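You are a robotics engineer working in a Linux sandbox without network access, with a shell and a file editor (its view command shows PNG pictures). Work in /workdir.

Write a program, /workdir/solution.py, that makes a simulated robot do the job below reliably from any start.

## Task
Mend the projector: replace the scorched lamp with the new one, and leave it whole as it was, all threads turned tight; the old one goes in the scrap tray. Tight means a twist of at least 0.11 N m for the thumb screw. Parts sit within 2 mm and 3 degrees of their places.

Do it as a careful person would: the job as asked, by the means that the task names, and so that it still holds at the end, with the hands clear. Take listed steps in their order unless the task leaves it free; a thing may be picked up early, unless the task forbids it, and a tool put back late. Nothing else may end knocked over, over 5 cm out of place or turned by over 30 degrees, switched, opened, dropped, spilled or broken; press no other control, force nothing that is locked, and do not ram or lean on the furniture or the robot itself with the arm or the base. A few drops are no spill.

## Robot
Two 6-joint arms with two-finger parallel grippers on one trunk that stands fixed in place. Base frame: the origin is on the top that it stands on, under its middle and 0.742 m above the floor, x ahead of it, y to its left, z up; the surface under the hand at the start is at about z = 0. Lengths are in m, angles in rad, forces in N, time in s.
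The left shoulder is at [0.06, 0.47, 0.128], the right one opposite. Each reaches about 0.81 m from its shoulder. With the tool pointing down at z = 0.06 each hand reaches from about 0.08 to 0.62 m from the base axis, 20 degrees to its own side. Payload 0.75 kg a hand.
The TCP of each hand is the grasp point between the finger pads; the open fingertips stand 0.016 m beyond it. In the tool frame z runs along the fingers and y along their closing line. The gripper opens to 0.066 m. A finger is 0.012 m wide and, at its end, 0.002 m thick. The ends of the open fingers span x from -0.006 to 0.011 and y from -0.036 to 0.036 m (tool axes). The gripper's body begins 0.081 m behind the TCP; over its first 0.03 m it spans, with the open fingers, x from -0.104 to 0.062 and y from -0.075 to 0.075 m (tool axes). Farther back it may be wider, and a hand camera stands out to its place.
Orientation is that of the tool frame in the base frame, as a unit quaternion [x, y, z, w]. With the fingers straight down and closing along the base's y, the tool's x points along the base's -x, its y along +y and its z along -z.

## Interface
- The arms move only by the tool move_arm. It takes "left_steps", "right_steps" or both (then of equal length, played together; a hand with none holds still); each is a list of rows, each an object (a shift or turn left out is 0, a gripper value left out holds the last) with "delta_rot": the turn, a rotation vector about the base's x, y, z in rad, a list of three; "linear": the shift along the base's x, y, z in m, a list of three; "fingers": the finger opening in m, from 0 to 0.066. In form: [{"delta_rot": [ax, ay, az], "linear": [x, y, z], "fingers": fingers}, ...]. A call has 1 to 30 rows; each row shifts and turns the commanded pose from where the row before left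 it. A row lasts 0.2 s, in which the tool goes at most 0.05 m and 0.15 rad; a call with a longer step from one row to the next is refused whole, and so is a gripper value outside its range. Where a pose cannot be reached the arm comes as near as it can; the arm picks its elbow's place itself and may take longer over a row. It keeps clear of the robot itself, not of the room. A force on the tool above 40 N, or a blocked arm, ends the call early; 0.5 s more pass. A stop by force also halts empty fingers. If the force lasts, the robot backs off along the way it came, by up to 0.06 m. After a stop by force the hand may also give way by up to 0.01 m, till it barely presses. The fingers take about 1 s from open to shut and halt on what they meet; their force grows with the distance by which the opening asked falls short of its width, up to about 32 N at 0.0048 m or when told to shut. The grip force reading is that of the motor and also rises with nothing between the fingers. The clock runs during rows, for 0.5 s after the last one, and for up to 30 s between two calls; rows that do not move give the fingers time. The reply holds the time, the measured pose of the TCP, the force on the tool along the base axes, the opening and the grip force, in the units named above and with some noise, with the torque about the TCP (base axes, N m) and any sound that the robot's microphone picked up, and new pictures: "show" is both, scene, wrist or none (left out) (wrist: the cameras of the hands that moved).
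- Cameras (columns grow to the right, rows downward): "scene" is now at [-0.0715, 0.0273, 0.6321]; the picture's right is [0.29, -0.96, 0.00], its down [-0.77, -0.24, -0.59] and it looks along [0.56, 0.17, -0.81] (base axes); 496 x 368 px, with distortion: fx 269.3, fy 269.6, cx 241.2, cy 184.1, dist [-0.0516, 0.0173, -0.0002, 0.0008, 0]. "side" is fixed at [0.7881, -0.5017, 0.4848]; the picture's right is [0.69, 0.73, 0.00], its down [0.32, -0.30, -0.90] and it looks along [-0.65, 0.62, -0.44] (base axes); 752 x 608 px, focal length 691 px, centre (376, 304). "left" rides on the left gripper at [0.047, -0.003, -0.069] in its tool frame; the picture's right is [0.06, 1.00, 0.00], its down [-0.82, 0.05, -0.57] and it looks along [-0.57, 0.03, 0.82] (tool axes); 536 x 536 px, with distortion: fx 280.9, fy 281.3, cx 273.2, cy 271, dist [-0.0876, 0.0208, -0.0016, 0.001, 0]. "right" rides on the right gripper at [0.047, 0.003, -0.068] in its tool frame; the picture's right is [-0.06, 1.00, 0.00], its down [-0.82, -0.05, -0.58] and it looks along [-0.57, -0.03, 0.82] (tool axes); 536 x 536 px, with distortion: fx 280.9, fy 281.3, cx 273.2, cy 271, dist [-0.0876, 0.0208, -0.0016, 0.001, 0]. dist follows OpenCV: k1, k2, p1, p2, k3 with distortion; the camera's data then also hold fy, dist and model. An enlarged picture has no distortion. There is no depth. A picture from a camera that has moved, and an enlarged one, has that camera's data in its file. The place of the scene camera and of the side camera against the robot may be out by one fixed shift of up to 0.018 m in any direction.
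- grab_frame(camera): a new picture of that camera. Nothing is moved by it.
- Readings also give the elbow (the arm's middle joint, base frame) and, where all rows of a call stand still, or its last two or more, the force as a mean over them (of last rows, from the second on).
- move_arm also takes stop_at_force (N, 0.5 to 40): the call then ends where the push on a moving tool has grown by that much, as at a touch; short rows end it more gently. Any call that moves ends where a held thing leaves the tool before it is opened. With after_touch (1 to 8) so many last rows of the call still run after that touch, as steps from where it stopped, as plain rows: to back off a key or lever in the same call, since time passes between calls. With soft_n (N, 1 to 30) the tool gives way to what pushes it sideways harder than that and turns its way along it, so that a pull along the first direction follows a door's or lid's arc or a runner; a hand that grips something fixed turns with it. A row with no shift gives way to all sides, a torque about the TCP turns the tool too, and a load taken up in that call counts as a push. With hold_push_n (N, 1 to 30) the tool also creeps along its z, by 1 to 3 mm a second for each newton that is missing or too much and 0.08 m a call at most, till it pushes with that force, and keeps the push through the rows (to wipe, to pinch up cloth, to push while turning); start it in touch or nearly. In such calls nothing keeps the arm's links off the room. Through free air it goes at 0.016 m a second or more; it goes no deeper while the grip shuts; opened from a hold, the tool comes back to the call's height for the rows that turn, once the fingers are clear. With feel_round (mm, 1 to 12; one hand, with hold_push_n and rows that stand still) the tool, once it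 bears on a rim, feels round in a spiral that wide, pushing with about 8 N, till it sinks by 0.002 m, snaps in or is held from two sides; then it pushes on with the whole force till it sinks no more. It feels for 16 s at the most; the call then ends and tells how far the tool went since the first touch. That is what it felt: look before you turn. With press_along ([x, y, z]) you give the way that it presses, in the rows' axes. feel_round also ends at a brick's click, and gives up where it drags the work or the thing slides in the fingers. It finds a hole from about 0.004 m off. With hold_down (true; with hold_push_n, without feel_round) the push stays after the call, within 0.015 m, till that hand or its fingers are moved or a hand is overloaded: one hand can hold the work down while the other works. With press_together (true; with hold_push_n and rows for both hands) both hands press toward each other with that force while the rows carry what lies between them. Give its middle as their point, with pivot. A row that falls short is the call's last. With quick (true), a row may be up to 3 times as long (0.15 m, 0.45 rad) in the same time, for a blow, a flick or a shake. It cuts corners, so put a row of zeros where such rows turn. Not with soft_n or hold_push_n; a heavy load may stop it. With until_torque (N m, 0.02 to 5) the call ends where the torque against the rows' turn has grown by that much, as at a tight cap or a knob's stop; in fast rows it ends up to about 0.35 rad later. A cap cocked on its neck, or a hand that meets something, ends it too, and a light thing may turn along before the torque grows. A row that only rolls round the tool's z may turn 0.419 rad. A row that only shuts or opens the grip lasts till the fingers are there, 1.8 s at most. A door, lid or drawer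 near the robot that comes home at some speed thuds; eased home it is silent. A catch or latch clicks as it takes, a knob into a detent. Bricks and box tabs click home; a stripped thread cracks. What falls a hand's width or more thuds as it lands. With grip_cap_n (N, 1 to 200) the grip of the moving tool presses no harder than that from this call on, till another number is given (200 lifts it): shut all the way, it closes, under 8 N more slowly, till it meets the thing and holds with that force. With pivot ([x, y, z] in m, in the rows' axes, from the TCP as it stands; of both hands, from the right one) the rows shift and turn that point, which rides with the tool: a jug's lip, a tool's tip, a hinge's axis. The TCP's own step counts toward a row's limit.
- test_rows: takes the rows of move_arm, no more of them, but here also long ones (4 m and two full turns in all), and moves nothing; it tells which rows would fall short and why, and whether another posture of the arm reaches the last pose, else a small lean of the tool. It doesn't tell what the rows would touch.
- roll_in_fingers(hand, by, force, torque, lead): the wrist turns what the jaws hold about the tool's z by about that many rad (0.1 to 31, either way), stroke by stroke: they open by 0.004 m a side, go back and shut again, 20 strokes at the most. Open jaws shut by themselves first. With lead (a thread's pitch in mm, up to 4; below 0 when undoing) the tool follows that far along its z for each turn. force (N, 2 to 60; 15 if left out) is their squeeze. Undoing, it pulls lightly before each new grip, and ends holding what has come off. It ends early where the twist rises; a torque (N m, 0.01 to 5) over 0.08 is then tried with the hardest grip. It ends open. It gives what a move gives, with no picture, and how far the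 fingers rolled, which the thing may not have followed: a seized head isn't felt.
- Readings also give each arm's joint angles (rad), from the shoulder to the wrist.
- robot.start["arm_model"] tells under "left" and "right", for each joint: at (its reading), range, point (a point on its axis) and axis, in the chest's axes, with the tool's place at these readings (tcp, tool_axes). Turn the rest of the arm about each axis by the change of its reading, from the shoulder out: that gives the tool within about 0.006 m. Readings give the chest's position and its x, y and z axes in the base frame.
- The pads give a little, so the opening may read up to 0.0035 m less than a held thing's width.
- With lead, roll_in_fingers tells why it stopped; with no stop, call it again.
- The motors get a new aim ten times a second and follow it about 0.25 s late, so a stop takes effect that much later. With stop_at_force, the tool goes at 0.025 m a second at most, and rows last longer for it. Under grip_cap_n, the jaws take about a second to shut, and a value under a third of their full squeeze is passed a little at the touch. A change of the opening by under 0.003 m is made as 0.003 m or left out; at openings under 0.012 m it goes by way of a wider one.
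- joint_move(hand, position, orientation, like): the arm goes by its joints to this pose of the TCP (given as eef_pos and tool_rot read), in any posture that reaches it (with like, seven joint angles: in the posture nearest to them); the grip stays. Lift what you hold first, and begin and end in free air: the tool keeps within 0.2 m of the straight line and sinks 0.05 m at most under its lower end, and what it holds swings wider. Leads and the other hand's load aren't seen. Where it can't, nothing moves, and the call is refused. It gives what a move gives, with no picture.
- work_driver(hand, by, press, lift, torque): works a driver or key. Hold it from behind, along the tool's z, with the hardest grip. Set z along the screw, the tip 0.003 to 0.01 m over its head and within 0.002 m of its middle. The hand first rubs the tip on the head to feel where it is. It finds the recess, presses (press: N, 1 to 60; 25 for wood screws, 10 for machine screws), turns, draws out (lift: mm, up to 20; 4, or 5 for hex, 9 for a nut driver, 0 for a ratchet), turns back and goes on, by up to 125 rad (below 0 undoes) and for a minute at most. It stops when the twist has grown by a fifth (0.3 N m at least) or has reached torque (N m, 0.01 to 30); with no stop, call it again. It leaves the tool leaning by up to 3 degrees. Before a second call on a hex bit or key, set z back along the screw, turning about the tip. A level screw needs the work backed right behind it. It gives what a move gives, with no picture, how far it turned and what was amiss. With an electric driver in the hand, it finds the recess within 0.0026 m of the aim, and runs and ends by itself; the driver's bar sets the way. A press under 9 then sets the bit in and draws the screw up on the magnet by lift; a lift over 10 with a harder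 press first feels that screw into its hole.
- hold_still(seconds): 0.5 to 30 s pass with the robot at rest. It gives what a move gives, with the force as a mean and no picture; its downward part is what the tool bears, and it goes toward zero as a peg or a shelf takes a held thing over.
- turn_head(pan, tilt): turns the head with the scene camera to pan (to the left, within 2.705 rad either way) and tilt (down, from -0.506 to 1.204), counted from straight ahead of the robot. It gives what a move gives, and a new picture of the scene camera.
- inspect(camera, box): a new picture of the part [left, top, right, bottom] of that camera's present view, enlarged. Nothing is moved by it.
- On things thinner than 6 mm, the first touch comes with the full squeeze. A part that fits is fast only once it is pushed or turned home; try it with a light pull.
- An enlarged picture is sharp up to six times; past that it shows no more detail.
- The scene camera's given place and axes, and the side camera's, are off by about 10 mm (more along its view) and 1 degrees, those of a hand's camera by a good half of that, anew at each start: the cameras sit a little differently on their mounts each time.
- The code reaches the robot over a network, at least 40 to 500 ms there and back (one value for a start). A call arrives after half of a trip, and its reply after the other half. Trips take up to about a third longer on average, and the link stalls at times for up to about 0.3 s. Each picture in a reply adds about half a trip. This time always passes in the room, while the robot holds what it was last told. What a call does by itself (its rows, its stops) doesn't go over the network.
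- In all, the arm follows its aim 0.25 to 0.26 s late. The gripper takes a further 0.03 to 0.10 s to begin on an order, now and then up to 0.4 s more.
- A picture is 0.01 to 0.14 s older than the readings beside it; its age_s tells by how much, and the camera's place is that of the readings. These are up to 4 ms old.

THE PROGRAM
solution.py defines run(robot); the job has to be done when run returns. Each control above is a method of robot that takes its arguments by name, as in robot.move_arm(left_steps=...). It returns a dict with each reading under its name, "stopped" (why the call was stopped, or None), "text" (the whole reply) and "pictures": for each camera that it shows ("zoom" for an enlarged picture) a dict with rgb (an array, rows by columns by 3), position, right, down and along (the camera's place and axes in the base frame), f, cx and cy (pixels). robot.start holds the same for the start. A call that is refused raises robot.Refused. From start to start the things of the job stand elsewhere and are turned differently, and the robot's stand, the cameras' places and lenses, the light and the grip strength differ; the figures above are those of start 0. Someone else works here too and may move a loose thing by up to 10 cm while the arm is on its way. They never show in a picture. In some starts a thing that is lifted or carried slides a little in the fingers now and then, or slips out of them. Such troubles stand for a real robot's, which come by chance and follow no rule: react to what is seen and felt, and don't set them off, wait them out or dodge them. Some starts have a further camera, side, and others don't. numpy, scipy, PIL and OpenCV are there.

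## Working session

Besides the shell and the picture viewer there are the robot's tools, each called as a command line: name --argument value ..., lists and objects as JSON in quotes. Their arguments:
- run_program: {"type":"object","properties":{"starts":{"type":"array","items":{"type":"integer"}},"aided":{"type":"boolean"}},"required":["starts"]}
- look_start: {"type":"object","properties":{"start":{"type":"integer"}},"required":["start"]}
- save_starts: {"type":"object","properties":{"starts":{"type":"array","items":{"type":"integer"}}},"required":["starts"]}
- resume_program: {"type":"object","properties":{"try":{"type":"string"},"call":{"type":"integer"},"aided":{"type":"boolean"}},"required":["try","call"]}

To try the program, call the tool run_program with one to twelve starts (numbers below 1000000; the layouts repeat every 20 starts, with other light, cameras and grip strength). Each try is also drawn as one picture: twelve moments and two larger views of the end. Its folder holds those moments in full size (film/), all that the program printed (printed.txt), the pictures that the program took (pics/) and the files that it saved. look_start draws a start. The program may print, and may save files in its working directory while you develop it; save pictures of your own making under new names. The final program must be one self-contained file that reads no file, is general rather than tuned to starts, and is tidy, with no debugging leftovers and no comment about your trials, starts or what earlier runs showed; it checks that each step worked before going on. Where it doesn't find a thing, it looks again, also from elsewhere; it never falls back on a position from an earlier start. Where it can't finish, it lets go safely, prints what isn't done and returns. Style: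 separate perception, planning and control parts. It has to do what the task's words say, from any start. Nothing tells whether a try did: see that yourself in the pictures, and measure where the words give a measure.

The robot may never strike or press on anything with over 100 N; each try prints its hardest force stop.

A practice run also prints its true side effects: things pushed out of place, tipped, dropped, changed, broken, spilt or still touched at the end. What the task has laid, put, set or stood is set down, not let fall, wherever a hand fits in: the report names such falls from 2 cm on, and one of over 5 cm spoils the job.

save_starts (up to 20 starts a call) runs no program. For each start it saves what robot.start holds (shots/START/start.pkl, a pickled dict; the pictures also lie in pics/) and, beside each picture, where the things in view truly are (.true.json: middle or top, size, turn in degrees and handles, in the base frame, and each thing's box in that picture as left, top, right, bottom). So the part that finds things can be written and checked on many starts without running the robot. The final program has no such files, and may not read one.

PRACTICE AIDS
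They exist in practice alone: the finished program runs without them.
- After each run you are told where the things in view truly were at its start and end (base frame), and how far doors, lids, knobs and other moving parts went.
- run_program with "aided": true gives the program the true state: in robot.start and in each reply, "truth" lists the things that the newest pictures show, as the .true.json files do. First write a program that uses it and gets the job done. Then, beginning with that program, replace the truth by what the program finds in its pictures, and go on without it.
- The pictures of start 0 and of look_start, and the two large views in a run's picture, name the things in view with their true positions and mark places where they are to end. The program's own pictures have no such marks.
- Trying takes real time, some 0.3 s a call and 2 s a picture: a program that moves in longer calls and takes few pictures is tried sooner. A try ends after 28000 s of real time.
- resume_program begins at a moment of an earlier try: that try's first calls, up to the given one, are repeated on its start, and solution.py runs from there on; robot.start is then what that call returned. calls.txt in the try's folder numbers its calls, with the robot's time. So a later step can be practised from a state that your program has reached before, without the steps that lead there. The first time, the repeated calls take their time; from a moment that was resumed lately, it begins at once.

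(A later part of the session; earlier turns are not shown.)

```bash
cd /workdir && cat src/a_head.py src/b_fit.py
```

```text
"""Replace a projector's scorched lamp with two soft arms, guided by the hand cameras."""
from itertools import chain, islice, repeat

import cv2
import numpy as np
from scipy import ndimage
from scipy.optimize import least_squares
from scipy.spatial import ConvexHull
from scipy.spatial.transform import Rotation

MM = 0.001
X, Y, Z = np.eye(3)


# ----------------------------------------------------------------------------------------------
# Geometry: a pose is a 4 x 4 matrix
# ----------------------------------------------------------------------------------------------

def unit(v):
    return np.asarray(v, float) / np.linalg.norm(v)


def pose(rot=None, at=(0, 0, 0)):
    out = np.eye(4)
    if rot is not None:
        out[:3, :3] = rot
    out[:3, 3] = at
    return out


def shift(x=0.0, y=0.0, z=0.0):
    return pose(at=(x, y, z))


def turn(rotvec):
    return pose(cv2.Rodrigues(np.asarray(rotvec, float))[0])


def inv(p):
    return pose(p[:3, :3].T, -p[:3, :3].T @ p[:3, 3])


def apply(p, points):
    return np.asarray(points, float) @ p[:3, :3].T + p[:3, 3]


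def rotvec(rot):
    return Rotation.from_matrix(rot[:3, :3]).as_rotvec()


def gap(a, b):
    """Shift and turn, along the outer axes, that take pose a to pose b."""
    return np.r_[b[:3, 3] - a[:3, 3], rotvec(b[:3, :3] @ a[:3, :3].T)]


def moved(p, step):
    """Pose p shifted, and turned about its own origin, by a step along the outer axes."""
    return pose(turn(step[3:])[:3, :3] @ p[:3, :3], p[:3, 3] + step[:3])


def wrap(angle):
    return (angle + np.pi) % (2 * np.pi) - np.pi


def heading(v):
    return np.arctan2(v[1], v[0])


def angle_between(a, b):
    return np.arccos(np.clip(unit(a) @ unit(b), -1, 1))


def upended(up):
    """The least turn that makes the direction up point upward."""
    axis = np.cross(up, Z)
    return turn(axis / max(np.linalg.norm(axis), 1e-9) * angle_between(up, Z))


# ----------------------------------------------------------------------------------------------
# Perception: fitting the edges of a known shape to pictures
# ----------------------------------------------------------------------------------------------

# Channels of a picture. STARK is the brightness, damped so that only strong edges count.
LIGHT, STARK, BLUE, GREEN, YELLOW, RED, WARM = CHANNELS = range(7)


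class Picture:
    """One camera picture with its lens, its reported pose and colour channels to find edges in."""

    def __init__(self, data):
        self.rgb = np.asarray(data["rgb"], np.float32)
        self.height, self.width = self.rgb.shape[:2]
        self.focal = np.array([data["f"], data.get("fy", data["f"])], float)
        self.centre = np.array([data["cx"], data["cy"]], float) - 0.5
        self.dist = np.array(data.get("dist", np.zeros(5)), float)
        axes = np.column_stack([data["right"], data["down"], data["along"]])
        self.reported = pose(Rotation.from_matrix(axes).as_matrix(), data["position"])
        r, g, b = np.moveaxis(self.rgb, 2, 0)
        self.channels = [(r + g + b) / 3, (r + g + b) / 18, b.copy(), 2 * (g - (r + b) / 2) - np.abs(r - b) / 2,
                         np.minimum(r, g) - b, r - np.maximum(g, b), 2 * r - b]
        self._cache = {}

    def project(self, points):
        """Pixels of points given in the camera's frame."""
        depth = np.maximum(points[..., 2], 1e-4)
        x, y = np.clip(points[..., 0] / depth, -3, 3), np.clip(points[..., 1] / depth, -3, 3)
        k1, k2, p1, p2, k3 = self.dist
        r2 = x * x + y * y
        gain = 1 + r2 * (k1 + r2 * (k2 + r2 * k3))
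        return self.centre + self.focal * np.stack(
            [x * gain + 2 * p1 * x * y + p2 * (r2 + 2 * x * x),
             y * gain + 2 * p2 * x * y + p1 * (r2 + 2 * y * y)], -1)

    def rays(self, pixels):
        """Directions of pixels in the camera's frame."""
        pixels = np.atleast_2d(np.asarray(pixels, float))
        rays = np.c_[(pixels - self.centre) / self.focal, np.ones(len(pixels))]
        for _ in range(8):
            rays[:, :2] += (pixels - self.project(rays)) / self.focal
        return rays

    def inside(self, pixels, margin=2):
        return np.all((pixels > margin) & (pixels < [self.width - 1 - margin, self.height - 1 - margin]), -1)

    def smooth(self, channel, blur):
        if (channel, blur) not in self._cache:
            self._cache[channel, blur] = cv2.GaussianBlur(self.channels[channel], (0, 0), blur)
        return self._cache[channel, blur]

    def sample(self, channel, pixels, blur=0.6):
        pixels = np.asarray(pixels, np.float32).reshape(-1, *np.shape(pixels)[-2:])
        return cv2.remap(self.smooth(channel, blur), pixels[..., 0].copy(), pixels[..., 1].copy(),
                         cv2.INTER_LINEAR, borderMode=cv2.BORDER_REPLICATE)

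    def slopes(self, blur):
        """For each channel the direction in which it rises; the length saturates at 1 on clear edges."""
        if ("slopes", blur) not in self._cache:
            floor = (self.smooth(LIGHT, 2 * blur) + 25) * 0.05 / blur
            out = []
            for channel in CHANNELS:
                dy, dx = np.gradient(self.smooth(channel, blur))
                out.append(np.dstack([dx, dy]) / np.sqrt(dx * dx + dy * dy + floor * floor)[..., None])
            self._cache["slopes", blur] = np.pad(np.array(out), [(0, 0), (1, 1), (1, 1), (0, 0)])
        return self._cache["slopes", blur]


class Shape:
    """Edge points of a rigid thing, and convex blocks that hide what lies behind them.

    Each edge point holds its place, its tangent, the side on which its colour channel is higher and
    the normals of the two faces that meet there; it shows when just one of these faces the camera.
    Shapes are drawn in millimetres and kept in metres.
    """

    def __init__(self, *parts):
        self.edges = np.concatenate([np.zeros((0, 5, 3))] + [p.edges for p in parts])
        self.channel = np.concatenate([np.zeros(0, int)] + [p.channel for p in parts])
        self.blocks = [block for p in parts for block in p.blocks]

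    def placed(self, where):
        out = Shape(self)
        out.edges = self.edges @ where[:3, :3].T
        out.edges[:, 0] += where[:3, 3]
        out.blocks = [block @ inv(where) for block in self.blocks]
        return out

    def bare(self, margin=0.0):
        """The blocks alone, grown by a margin, for a thing that only stands in the way."""
        out = Shape()
        out.blocks = [block - [0, 0, 0, margin] for block in self.blocks]
        return out

    def showing(self, eye):
        """Which edge points are seen from the point eye."""
        view = eye - self.edges[:, 0]
        view /= np.linalg.norm(view, axis=1, keepdims=True)
        facing = np.einsum("nkj,nj->nk", self.edges[:, 3:], view)
        seen = (facing[:, 0] > 1e-6) != (facing[:, 1] > 1e-6)
        seen[seen] = ~self.hides(self.edges[seen, 0], eye)
        return seen

    def hides(self, points, eye):
        """Which points lie behind a block, seen from the point eye."""
        hidden = np.zeros(len(points), bool)
        for block in self.blocks:
            at_point = points @ block[:, :3].T + block[:, 3] + 0.05 * MM
            at_eye = block[:, :3] @ eye + block[:, 3] + 0.05 * MM
            with np.errstate(divide="ignore", invalid="ignore"):
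                crossing = at_point / (at_point - at_eye)
            enters = np.where(at_point > 0, np.where(at_eye > 0, np.inf, crossing), 0).max(1)
            leaves = np.where((at_point <= 0) & (at_eye > 0), crossing, 1).min(1)
            hidden |= enters < leaves
        return hidden


def line(a, b, side, channel, faces=(Z, (0, 0, 0)), step=2.0, trim=0.0):
    """An edge from a to b whose channel is higher toward side."""
    a, b = np.asarray(a, float), np.asarray(b, float)
    length = np.linalg.norm(b - a)
    count = max(1, int((length - 2 * trim) / step + 0.37))
    out = Shape()
    out.edges = np.tile([a, unit(b - a), unit(side), faces[0], faces[1]], (count, 1, 1))
    out.edges[:, 0] = MM * (a + np.outer(trim + (np.arange(count) + 0.5) / count * (length - 2 * trim), unit(b - a)))
    out.channel = np.full(count, channel)
    return out


def patch(corners, channel, higher_inside, step=2.0, trim=0.0):
    """The border of a flat printed patch; the corners run anticlockwise, seen from outside."""
    corners = np.asarray(corners, float)
    normal = unit(np.cross(corners[1] - corners[0], corners[2] - corners[1]))
    sign = 1 if higher_inside else -1
    return Shape(*[line(a, b, sign * np.cross(normal, b - a), channel, (normal, np.zeros(3)), step, trim)
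                   for a, b in zip(corners, np.roll(corners, -1, 0))])


def block(corners):
    out = Shape()
    out.blocks = [np.unique(ConvexHull(MM * np.asarray(corners, float)).equations.round(7), axis=0)]
    return out


def solid(rings, channel, higher_inside, step=2.0, skip_foot=False):
    """The outline of a convex body stacked from level, anticlockwise rings of corners."""
    rings = np.asarray(rings, float)
    ahead = np.roll(rings, -1, 1)
    walls = np.cross(ahead[:-1] - rings[:-1], rings[1:] - rings[:-1])
    walls /= np.linalg.norm(walls, axis=2, keepdims=True)
    count = rings.shape[1]
    layers = np.concatenate([np.tile(-Z, (1, count, 1)), walls, np.tile(Z, (1, count, 1))])
    sign = -1 if higher_inside else 1
    parts = [block(rings.reshape(-1, 3))]
    for k in range(len(rings)):
        for i in range(count):
            if k or not skip_foot:
                faces = layers[k, i], layers[k + 1, i]
                parts.append(line(rings[k, i], ahead[k, i], sign * sum(faces), channel, faces, step))
            if k + 1 < len(rings):
                faces = walls[k, i - 1], walls[k, i]
                parts.append(line(rings[k, i], rings[k + 1, i], sign * sum(faces), channel, faces, step))
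    return Shape(*parts)


def rectangle(x0, x1, y0, y1, z, radius=0.0, cuts=4):
    """Anticlockwise corners of a level rectangle, rounded if a radius is given."""
    corners = []
    for k, (x, y) in enumerate([(x1 - radius, y1 - radius), (x0 + radius, y1 - radius),
                                (x0 + radius, y0 + radius), (x1 - radius, y0 + radius)]):
        for a in (k + np.linspace(0, 1, cuts + 1 if radius else 1)) * np.pi / 2:
            corners.append((x + radius * np.cos(a), y + radius * np.sin(a), z))
    return np.array(corners)


def circle(x, y, z, radius, cuts=24):
    a = (np.arange(cuts) + 0.5) * 2 * np.pi / cuts
    return np.c_[x + radius * np.cos(a), y + radius * np.sin(a), np.full(cuts, z)]


class View:
    """A picture, the pose of its camera in some frame, and what stands in the way in that frame."""

    def __init__(self, picture, camera, obstacles=None):
        self.picture, self.camera = picture, camera
        self.obstacles = obstacles or Shape()

    def pixels(self, points):
        return self.picture.project(apply(inv(self.camera), points))

    def scale(self, point):
        """Pixels per metre at a point."""
        return self.picture.focal[0] / np.linalg.norm(point - self.camera[:3, 3])

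    def on_level(self, pixels, height):
        """Where the rays of pixels meet a level plane."""
        rays = self.picture.rays(pixels) @ self.camera[:3, :3].T
        return self.camera[:3, 3] + rays * ((height - self.camera[2, 3]) / rays[:, 2:])

    def outline(self, shape, where):
        """Indices, pixels and picture normals (toward the higher side) of the edge points in sight."""
        eye = self.camera[:3, 3]
        index = np.flatnonzero(shape.showing(apply(inv(where), eye)))
        to_camera = inv(self.camera) @ where
        points = apply(to_camera, shape.edges[index, 0])
        tangent, side = np.moveaxis(shape.edges[index, 1:3] @ to_camera[:3, :3].T, 1, 0)
        pixels = self.picture.project(points)
        along = self.picture.project(points + 1e-4 * tangent) - pixels
        normals = along[:, ::-1] * [1, -1] / (np.linalg.norm(along, axis=1, keepdims=True) + 1e-12)
        normals *= np.sign(np.sum(normals * (self.picture.project(points + 1e-4 * side) - pixels), 1))[:, None]
        broadside = np.linalg.norm(np.cross(points, tangent), axis=1) / np.linalg.norm(points, axis=1)
        thinned = index * 0.618 % 1 < 1.3 * broadside      # foreshortened edges would count for too much
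        keep = thinned & (points[:, 2] > 0.01) & self.picture.inside(pixels)
        keep[keep] = ~self.obstacles.hides(apply(where, shape.edges[index[keep], 0]), eye)
        return index[keep], pixels[keep], normals[keep]

    def offsets(self, channels, pixels, normals, reach):
        """How far along each normal the clearest rising edge lies, and a weight for its clearness."""
        steps = np.arange(-reach - 1, reach + 1.01, 0.5)
        along = normals[:, None, ::-1] * [1, -1]
        profile = np.zeros((len(pixels), len(steps)))
        for channel in np.unique(channels):
            pick = channels == channel
            across = pixels[pick, None] + normals[pick, None] * steps[:, None]
            profile[pick] = sum(self.picture.sample(channel, across + k * along[pick]) for k in (-1, 0, 1)) / 3
        rise = profile[:, 2:] - profile[:, :-2]
        steps = steps[1:-1]
        peaks = np.where((rise[:, 1:-1] >= rise[:, :-2]) & (rise[:, 1:-1] > rise[:, 2:]), rise[:, 1:-1], 0)
        best = 1 + np.argmax(peaks * (1 - 0.6 * (steps[1:-1] / reach) ** 2), 1)
        rows = np.arange(len(pixels))
        before, top, after = rise[rows, best - 1], rise[rows, best], rise[rows, best + 1]
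        fine = np.clip(0.5 * (after - before) / np.maximum(2 * top - before - after, 1e-6), -0.5, 0.5)
        contrast = peaks[rows, best - 1] / (self.picture.sample(LIGHT, pixels, 2.0)[0] + 25)
        return steps[best] + 0.5 * fine, np.clip((contrast - 0.025) / 0.04, 0, 1)

    def best_shift(self, shape, where, reach, blur=1.5):
        """Score and size of the picture shift within reach that best lays the outline on edges."""
        index, pixels, normals = self.outline(shape, where)
        if len(index) < 10:
            return -1.0, np.zeros(2)
        thin = slice(None, None, max(1, len(index) // 200))
        channels, pixels, normals = shape.channel[index[thin]], pixels[thin], normals[thin]
        steps = np.arange(-int(reach / blur), int(reach / blur) + 1) * blur
        u = np.clip(np.rint(pixels[:, :1] + steps).astype(int) + 1, 0, self.picture.width + 1)
        v = np.clip(np.rint(pixels[:, 1:] + steps).astype(int) + 1, 0, self.picture.height + 1)
        slopes = self.picture.slopes(blur)[channels[:, None, None], v[:, :, None], u[:, None, :]]
        scores = np.mean(np.maximum(np.einsum("nvuk,nk->nvu", slopes, normals.astype(np.float32)), 0) ** 3, 0)
        row, column = np.unravel_index(np.argmax(scores), scores.shape)
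        return scores[row, column], np.array([steps[column], steps[row]])


class Fit:
    """A fitted pose, with the share and count of edge points that agree with it.

    firmness is that share again, among the points that pin the pose down in its least confirmed direction.
    """

    def __init__(self, where, share=0.0, count=0.0, firmness=0.0):
        self.pose, self.share, self.count, self.firmness = where, share, count, firmness
        self.merit = share * np.sqrt(count)

    def good(self, share=0.6, count=35):
        return self.share >= share and self.count >= count


def nudged(where, step):
    """A pose shifted and turned along its own axes."""
    return where @ pose(turn(step[3:])[:3, :3], step[:3])


def refine(views, shape, start, slack, reaches=(8, 5, 3, 2, 2), prior=None):
    """Pose of a shape near start that lays its edges on the pictures' edges.

    slack holds how far the pose may be expected to shift and turn from prior along its own axes.
    """
    where, prior = start, start if prior is None else prior
    stiffness = np.diag(1 / np.asarray(slack, float) ** 2)
    for reach in reaches:
        rows, misses, weights = [], [], []
        for view in views:
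            index, pixels, normals = view.outline(shape, where)
            if len(index) == 0:
                continue
            miss, weight = view.offsets(shape.channel[index], pixels, normals, reach)
            points = shape.edges[index, 0]
            pull = np.stack([np.sum((view.pixels(apply(where, points + 1e-5 * axis)) - pixels) * normals, 1) / 1e-5
                             for axis in np.eye(3)], 1)
            rows.append(np.c_[pull, np.cross(points, pull)])
            misses.append(miss)
            weights.append(weight)
        if not rows:
            return Fit(start)
        rows, misses, weights = np.concatenate(rows), np.concatenate(misses), np.concatenate(weights)
        drift = inv(prior) @ where
        drift = np.r_[drift[:3, 3], rotvec(drift)]
        step = np.zeros(6)
        for width in np.geomspace(1.5 * reach, max(0.5 * reach, 1.0), 6):
            trust = weights * np.maximum(1 - ((misses - rows @ step) / width) ** 2, 0) ** 2
            normal = rows.T @ (rows * trust[:, None]) + stiffness
            step = np.linalg.solve(normal, rows.T @ (trust * misses) - stiffness @ drift)
        where = nudged(where, step)
    agree = weights * (np.abs(misses - rows @ step) < 0.8)
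    confirmed = np.linalg.solve(rows.T @ rows + stiffness, rows.T @ (rows * agree[:, None]) + stiffness)
    return Fit(where, agree.mean(), agree.sum(), np.linalg.eigvals(confirmed).real.min())


def swung(view, where, shift_px):
    """A pose swung about the camera so that its picture moves by about shift_px."""
    tilt = shift_px / view.picture.focal
    return view.camera @ turn([-tilt[1], tilt[0], 0]) @ inv(view.camera) @ where


def slid(view, where, shift_px):
    """A pose slid level so that its picture moves by shift_px."""
    start = view.pixels(where[:3, 3])
    return pose(where[:3, :3], view.on_level(start + shift_px, where[2, 3])[0])


def ranked(view, shape, guesses, reach, move, blur):
    """Guessed poses, each shifted by up to reach pixels onto the picture's edges, best first."""
    scored = [(*view.best_shift(shape, guess, reach, blur), guess) for guess in guesses]
    return [move(view, guess, shift_px) for _, shift_px, guess in sorted(scored, key=lambda item: -item[0])]


def search(views, shape, guesses, slack, reach, move=swung, keep=3, blur=1.5, prior=None):
    """The best fit from several guessed poses, each first shifted by up to reach pixels."""
    starts = ranked(views[0], shape, guesses, reach, move, blur)[:keep]
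    return max((refine(views, shape, start, slack, prior=prior) for start in starts), key=lambda fit: fit.merit)
```

run_program --starts '[165,166,167,168,169,170,171,172,173,174,175,176]'

```text
start 165: the program ran to its end; ended at 1041 s after 514 calls; force stops 0; side effects: none; picture: runs/074_start165/film.png
truly, at the start (base frame, m): lamp cover middle [0.221, -0.052, 0.115], turned -90.0 degrees; new lamp middle [0.351, 0.255, 0.03], turned 22.0 degrees; thumb screw middle [0.221, 0.004, 0.113], turned -90.0 degrees; thumb screw middle [0.221, -0.108, 0.113], turned -90.0 degrees; scrap tray top [0.24, -0.31, 0.004], turned -90.0 degrees; white projector middle [0.25, 0.0, 0.054], turned -90.0 degrees; scrap tray middle [0.24, -0.31, 0.014], turned -90.0 degrees; leaflet middle [0.543, -0.054, 0.133], turned -93.0 degrees
truly, at the end (base frame, m): lamp cover middle [0.221, -0.052, 0.115], turned -90.0 degrees; new lamp middle [0.221, -0.052, 0.065], turned -90.0 degrees; thumb screw middle [0.221, 0.004, 0.113], turned -33.0 degrees; thumb screw middle [0.221, -0.108, 0.113], turned -16.0 degrees; scorched lamp middle [0.242, -0.31, 0.043], turned -92.0 degrees; scrap tray top [0.24, -0.31, 0.004], turned -90.0 degrees; scrap tray middle [0.24, -0.31, 0.014], turned -90.0 degrees; coiled network cable middle [0.61, -0.52, 0.01], turned -50.0 degrees; slide clicker middle [0.63, 0.58, 0.009], turned -65.0 degrees
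The projector is mended.

start 166: the program ran to its end; ended at 938 s after 500 calls; force stops 0; side effects: none; picture: runs/074_start166/film.png
truly, at the start (base frame, m): lamp cover middle [0.221, -0.002, 0.115], turned -90.0 degrees; new lamp middle [0.338, 0.341, 0.03], turned -2.0 degrees; thumb screw middle [0.221, 0.054, 0.113], turned -90.0 degrees; thumb screw middle [0.221, -0.058, 0.113], turned -90.0 degrees; scrap tray top [0.24, -0.26, 0.004], turned -90.0 degrees; white projector middle [0.251, 0.05, 0.054], turned -90.0 degrees; leaflet middle [0.545, 0.046, 0.133], turned -74.0 degrees; scrap tray middle [0.24, -0.26, 0.014], turned -90.0 degrees
truly, at the end (base frame, m): lamp cover middle [0.221, -0.002, 0.115], turned -90.0 degrees; new lamp middle [0.221, -0.002, 0.065], turned -90.0 degrees; thumb screw middle [0.221, 0.054, 0.113], turned -54.0 degrees; thumb screw middle [0.221, -0.058, 0.113], turned 3.0 degrees; scorched lamp middle [0.242, -0.258, 0.043], turned -90.0 degrees; scrap tray top [0.24, -0.26, 0.004], turned -90.0 degrees; scrap tray middle [0.24, -0.26, 0.014], turned -90.0 degrees; coiled network cable middle [0.61, -0.47, 0.01], turned -50.0 degrees; slide clicker middle [0.63, 0.63, 0.009], turned -65.0 degrees
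The projector is mended.

start 167: the program ran to its end; ended at 292 s after 92 calls; force stops 0; side effects: none; picture: runs/074_start167/film.png
truly, at the start (base frame, m): lamp cover middle [0.271, 0.048, 0.115], turned -90.0 degrees; new lamp middle [0.325, 0.35, 0.03], turned -116.0 degrees; thumb screw middle [0.271, 0.104, 0.113], turned -90.0 degrees; thumb screw middle [0.271, -0.008, 0.113], turned -90.0 degrees; scrap tray top [0.29, -0.21, 0.004], turned -90.0 degrees; white projector middle [0.301, 0.1, 0.054], turned -90.0 degrees; scrap tray middle [0.29, -0.21, 0.014], turned -90.0 degrees; leaflet middle [0.583, -0.039, 0.133], turned -81.0 degrees
truly, at the end (base frame, m): lamp cover middle [0.271, 0.048, 0.115], turned -90.0 degrees; new lamp middle [0.325, 0.35, 0.03], turned -116.0 degrees; thumb screw middle [0.271, 0.104, 0.113], turned -90.0 degrees; thumb screw middle [0.271, -0.008, 0.113], turned -90.0 degrees; scrap tray top [0.29, -0.21, 0.004], turned -90.0 degrees; scrap tray middle [0.29, -0.21, 0.014], turned -90.0 degrees; coiled network cable middle [0.66, -0.42, 0.01], turned -50.0 degrees; white projector middle [0.301, 0.1, 0.054], turned -90.0 degrees
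find the projector: the left hand gets no good look at the projector
find the projector: the left hand gets no good look at the projector
find the projector: the left hand gets no good look at the projector
find the projector: the left hand gets no good look at the projector
find the projector: the left hand gets no good look at the projector
Not done: find the projector; stand the new lamp up; undo the left screw; undo the right screw; take the cover off; put the old lamp in the tray; put the new lamp in; put the cover back; tighten the left screw; tighten the right screw; take the hands clear

start 168: the program ran to its end; ended at 899 s after 493 calls; force stops 0; side effects: none; picture: runs/074_start168/film.png
truly, at the start (base frame, m): lamp cover middle [0.271, 0.098, 0.115], turned -90.0 degrees; new lamp middle [0.231, 0.494, 0.03], turned 162.0 degrees; thumb screw middle [0.271, 0.154, 0.113], turned -90.0 degrees; thumb screw middle [0.271, 0.042, 0.113], turned -90.0 degrees; scrap tray top [0.29, -0.16, 0.004], turned -90.0 degrees; white projector middle [0.3, 0.15, 0.054], turned -90.0 degrees; leaflet middle [0.588, 0.161, 0.133], turned -71.0 degrees; scrap tray middle [0.29, -0.16, 0.014], turned -90.0 degrees
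truly, at the end (base frame, m): lamp cover middle [0.269, 0.092, 0.115], turned -90.0 degrees; new lamp middle [0.269, 0.092, 0.065], turned -90.0 degrees; thumb screw middle [0.269, 0.148, 0.113], turned -24.0 degrees; thumb screw middle [0.27, 0.036, 0.113], turned -60.0 degrees; scorched lamp middle [0.295, -0.17, 0.043], turned -89.0 degrees; scrap tray top [0.29, -0.16, 0.004], turned -90.0 degrees; white projector middle [0.298, 0.145, 0.054], turned -90.0 degrees; scrap tray middle [0.29, -0.16, 0.014], turned -90.0 degrees; coiled network cable middle [0.66, -0.37, 0.01], turned -50.0 degrees; leaflet middle [0.588, 0.161, 0.133], turned -71.0 degrees
The projector is mended.

start 169: the program ran to its end; ended at 890 s after 502 calls; force stops 0; side effects: none; picture: runs/074_start169/film.png
truly, at the start (base frame, m): lamp cover middle [0.271, -0.002, 0.115], turned -90.0 degrees; new lamp middle [0.366, 0.276, 0.03], turned -154.0 degrees; thumb screw middle [0.271, 0.054, 0.113], turned -90.0 degrees; thumb screw middle [0.271, -0.058, 0.113], turned -90.0 degrees; scrap tray top [0.29, -0.26, 0.004], turned -90.0 degrees; white projector middle [0.301, 0.05, 0.054], turned -90.0 degrees; scrap tray middle [0.29, -0.26, 0.014], turned -90.0 degrees; leaflet middle [0.599, 0.037, 0.133], turned -101.0 degrees
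truly, at the end (base frame, m): lamp cover middle [0.27, -0.003, 0.115], turned -90.0 degrees; new lamp middle [0.27, -0.003, 0.065], turned -90.0 degrees; thumb screw middle [0.27, 0.053, 0.113], turned -59.0 degrees; thumb screw middle [0.27, -0.059, 0.113], turned -25.0 degrees; scorched lamp middle [0.293, -0.26, 0.043], turned -90.0 degrees; scrap tray top [0.29, -0.26, 0.004], turned -90.0 degrees; scrap tray middle [0.29, -0.26, 0.014], turned -90.0 degrees; coiled network cable middle [0.66, -0.47, 0.01], turned -50.0 degrees
The projector is mended.

start 170: the program ran to its end; ended at 947 s after 614 calls; force stops 0; side effects: none; picture: runs/074_start170/film.png
truly, at the start (base frame, m): lamp cover middle [0.271, -0.052, 0.115], turned -90.0 degrees; new lamp middle [0.158, 0.276, 0.03], turned -52.0 degrees; thumb screw middle [0.271, 0.004, 0.113], turned -90.0 degrees; thumb screw middle [0.271, -0.108, 0.113], turned -90.0 degrees; scrap tray top [0.29, -0.31, 0.004], turned -90.0 degrees; white projector middle [0.3, 0.0, 0.054], turned -90.0 degrees; scrap tray middle [0.29, -0.31, 0.014], turned -90.0 degrees; leaflet middle [0.611, 0.11, 0.133], turned -86.0 degrees
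truly, at the end (base frame, m): lamp cover middle [0.268, -0.055, 0.115], turned -90.0 degrees; new lamp middle [0.268, -0.055, 0.065], turned -90.0 degrees; thumb screw middle [0.268, 0.001, 0.113], turned -60.0 degrees; thumb screw middle [0.268, -0.111, 0.113], turned -47.0 degrees; scorched lamp middle [0.292, -0.309, 0.043], turned -90.0 degrees; scrap tray top [0.29, -0.31, 0.004], turned -90.0 degrees; scrap tray middle [0.29, -0.31, 0.014], turned -90.0 degrees; coiled network cable middle [0.66, -0.52, 0.01], turned -50.0 degrees; slide clicker middle [0.68, 0.58, 0.009], turned -65.0 degrees
put the new lamp in: the new lamp has not gone home
The projector is mended.

start 171: the program ran to its end; ended at 816 s after 513 calls; force stops 0; side effects: none; picture: runs/074_start171/film.png
truly, at the start (base frame, m): lamp cover middle [0.221, -0.002, 0.115], turned -90.0 degrees; new lamp middle [0.167, 0.278, 0.03], turned 90.0 degrees; thumb screw middle [0.221, 0.054, 0.113], turned -90.0 degrees; thumb screw middle [0.221, -0.058, 0.113], turned -90.0 degrees; scrap tray top [0.24, -0.26, 0.004], turned -90.0 degrees; white projector middle [0.251, 0.05, 0.054], turned -90.0 degrees; scrap tray middle [0.24, -0.26, 0.014], turned -90.0 degrees; leaflet middle [0.585, 0.054, 0.133], turned -75.0 degrees
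truly, at the end (base frame, m): lamp cover middle [0.221, -0.002, 0.115], turned -90.0 degrees; new lamp middle [0.221, -0.002, 0.065], turned -90.0 degrees; thumb screw middle [0.221, 0.054, 0.113], turned -21.0 degrees; thumb screw middle [0.221, -0.058, 0.113], turned -48.0 degrees; scorched lamp middle [0.241, -0.259, 0.043], turned -90.0 degrees; scrap tray top [0.24, -0.26, 0.004], turned -90.0 degrees; scrap tray middle [0.24, -0.26, 0.014], turned -90.0 degrees; coiled network cable middle [0.61, -0.47, 0.01], turned -50.0 degrees; slide clicker middle [0.63, 0.63, 0.009], turned -65.0 degrees
The projector is mended.

start 172: the program ran to its end; ended at 851 s after 511 calls; force stops 0; side effects: none; picture: runs/074_start172/film.png
truly, at the start (base frame, m): lamp cover middle [0.271, 0.048, 0.115], turned -90.0 degrees; new lamp middle [0.22, 0.362, 0.03], turned 70.0 degrees; thumb screw middle [0.271, 0.104, 0.113], turned -90.0 degrees; thumb screw middle [0.271, -0.008, 0.113], turned -90.0 degrees; scrap tray top [0.29, -0.21, 0.004], turned -90.0 degrees; white projector middle [0.3, 0.1, 0.054], turned -90.0 degrees; scrap tray middle [0.29, -0.21, 0.014], turned -90.0 degrees; leaflet middle [0.654, 0.058, 0.133], turned -85.0 degrees
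truly, at the end (base frame, m): lamp cover middle [0.271, 0.048, 0.115], turned -90.0 degrees; new lamp middle [0.271, 0.048, 0.065], turned -90.0 degrees; thumb screw middle [0.271, 0.104, 0.113], turned -56.0 degrees; thumb screw middle [0.271, -0.008, 0.113], turned -19.0 degrees; scorched lamp middle [0.292, -0.211, 0.043], turned -90.0 degrees; scrap tray top [0.29, -0.21, 0.004], turned -90.0 degrees; scrap tray middle [0.29, -0.21, 0.014], turned -90.0 degrees; coiled network cable middle [0.66, -0.42, 0.01], turned -50.0 degrees; white projector middle [0.3, 0.1, 0.054], turned -90.0 degrees
The projector is mended.

start 173: the program ran to its end; ended at 977 s after 556 calls; force stops 0; side effects: none; picture: runs/074_start173/film.png
truly, at the start (base frame, m): lamp cover middle [0.221, -0.052, 0.115], turned -90.0 degrees; new lamp middle [0.08, 0.242, 0.03], turned -12.0 degrees; thumb screw middle [0.221, 0.004, 0.113], turned -90.0 degrees; thumb screw middle [0.221, -0.108, 0.113], turned -90.0 degrees; scrap tray top [0.24, -0.31, 0.004], turned -90.0 degrees; white projector middle [0.25, 0.0, 0.054], turned -90.0 degrees; leaflet middle [0.559, 0.127, 0.133], turned -77.0 degrees; scrap tray middle [0.24, -0.31, 0.014], turned -90.0 degrees
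truly, at the end (base frame, m): lamp cover middle [0.221, -0.054, 0.115], turned -90.0 degrees; new lamp middle [0.22, -0.053, 0.065], turned -90.0 degrees; thumb screw middle [0.22, 0.003, 0.112], turned -21.0 degrees; thumb screw middle [0.22, -0.109, 0.113], turned -20.0 degrees; scorched lamp middle [0.243, -0.309, 0.043], turned -90.0 degrees; scrap tray top [0.24, -0.31, 0.004], turned -90.0 degrees; scrap tray middle [0.24, -0.31, 0.014], turned -90.0 degrees; coiled network cable middle [0.61, -0.52, 0.01], turned -50.0 degrees; slide clicker middle [0.63, 0.58, 0.009], turned -65.0 degrees; leaflet middle [0.559, 0.127, 0.133], turned -77.0 degrees
The projector is mended.

start 174: the program ran to its end; ended at 1071 s after 526 calls; force stops 0; side effects: none; picture: runs/074_start174/film.png
truly, at the start (base frame, m): lamp cover middle [0.271, -0.002, 0.115], turned -90.0 degrees; new lamp middle [0.249, 0.395, 0.03], turned 32.0 degrees; thumb screw middle [0.271, 0.054, 0.113], turned -90.0 degrees; thumb screw middle [0.271, -0.058, 0.113], turned -90.0 degrees; scrap tray top [0.29, -0.26, 0.004], turned -90.0 degrees; white projector middle [0.301, 0.05, 0.054], turned -90.0 degrees; scrap tray middle [0.29, -0.26, 0.014], turned -90.0 degrees; leaflet middle [0.612, 0.078, 0.133], turned -104.0 degrees
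truly, at the end (base frame, m): lamp cover middle [0.271, -0.002, 0.115], turned -90.0 degrees; new lamp middle [0.271, -0.002, 0.065], turned -90.0 degrees; thumb screw middle [0.271, 0.054, 0.113], turned -60.0 degrees; thumb screw middle [0.271, -0.058, 0.113], turned -73.0 degrees; scorched lamp middle [0.293, -0.262, 0.043], turned -90.0 degrees; scrap tray top [0.29, -0.26, 0.004], turned -90.0 degrees; scrap tray middle [0.29, -0.26, 0.014], turned -90.0 degrees; coiled network cable middle [0.66, -0.47, 0.01], turned -50.0 degrees
The projector is mended.

start 175: the program ran to its end; ended at 882 s after 525 calls; force stops 0; side effects: none; picture: runs/074_start175/film.png
truly, at the start (base frame, m): lamp cover middle [0.221, 0.048, 0.115], turned -90.0 degrees; new lamp middle [0.241, 0.336, 0.03], turned -115.0 degrees; thumb screw middle [0.221, 0.104, 0.113], turned -90.0 degrees; thumb screw middle [0.221, -0.008, 0.113], turned -90.0 degrees; scrap tray top [0.24, -0.21, 0.004], turned -90.0 degrees; white projector middle [0.251, 0.1, 0.054], turned -90.0 degrees; scrap tray middle [0.24, -0.21, 0.014], turned -90.0 degrees; leaflet middle [0.579, 0.23, 0.133], turned -88.0 degrees
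truly, at the end (base frame, m): lamp cover middle [0.22, 0.047, 0.115], turned -90.0 degrees; new lamp middle [0.221, 0.047, 0.065], turned -90.0 degrees; thumb screw middle [0.221, 0.103, 0.113], turned -16.0 degrees; thumb screw middle [0.221, -0.009, 0.113], turned -54.0 degrees; scorched lamp middle [0.243, -0.213, 0.043], turned -92.0 degrees; scrap tray top [0.24, -0.21, 0.004], turned -90.0 degrees; scrap tray middle [0.24, -0.21, 0.014], turned -90.0 degrees; coiled network cable middle [0.61, -0.42, 0.01], turned -50.0 degrees; leaflet middle [0.579, 0.23, 0.133], turned -88.0 degrees; white projector middle [0.25, 0.099, 0.054], turned -90.0 degrees; slide clicker middle [0.63, 0.68, 0.009], turned -65.0 degrees
The projector is mended.

start 176: the program ran to its end; ended at 853 s after 396 calls; force stops 0; side effects: none; picture: runs/074_start176/film.png
truly, at the start (base frame, m): lamp cover middle [0.171, -0.002, 0.115], turned -90.0 degrees; new lamp middle [0.238, 0.329, 0.03], turned 46.0 degrees; thumb screw middle [0.171, 0.054, 0.113], turned -90.0 degrees; thumb screw middle [0.171, -0.058, 0.113], turned -90.0 degrees; scrap tray top [0.19, -0.26, 0.004], turned -90.0 degrees; leaflet middle [0.506, -0.065, 0.133], turned -81.0 degrees; white projector middle [0.201, 0.05, 0.054], turned -90.0 degrees; scrap tray middle [0.19, -0.26, 0.014], turned -90.0 degrees
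truly, at the end (base frame, m): lamp cover middle [0.12, 0.158, 0.12], turned -135.0 degrees; new lamp middle [0.323, 0.533, 0.039], turned -92.0 degrees; thumb screw middle [0.159, 0.197, 0.117], turned -59.0 degrees; thumb screw middle [0.08, 0.118, 0.117], turned -44.0 degrees; scorched lamp middle [0.203, -0.264, 0.043], turned -91.0 degrees; scrap tray top [0.19, -0.26, 0.004], turned -90.0 degrees; coiled network cable middle [0.56, -0.47, 0.01], turned -50.0 degrees; scrap tray middle [0.19, -0.26, 0.014], turned -90.0 degrees; slide clicker middle [0.58, 0.63, 0.009], turned -65.0 degrees
take the cover off: the cover slipped from the fingers
put the new lamp in: the projector is not where it should be
put the new lamp in: the projector is not where it should be
put the new lamp in: the projector is not where it should be
put the new lamp in: the projector is not where it should be
put the new lamp in: the projector is not where it should be
Not done: put the new lamp in; put the cover back; tighten the left screw; tighten the right screw; take the hands clear
```

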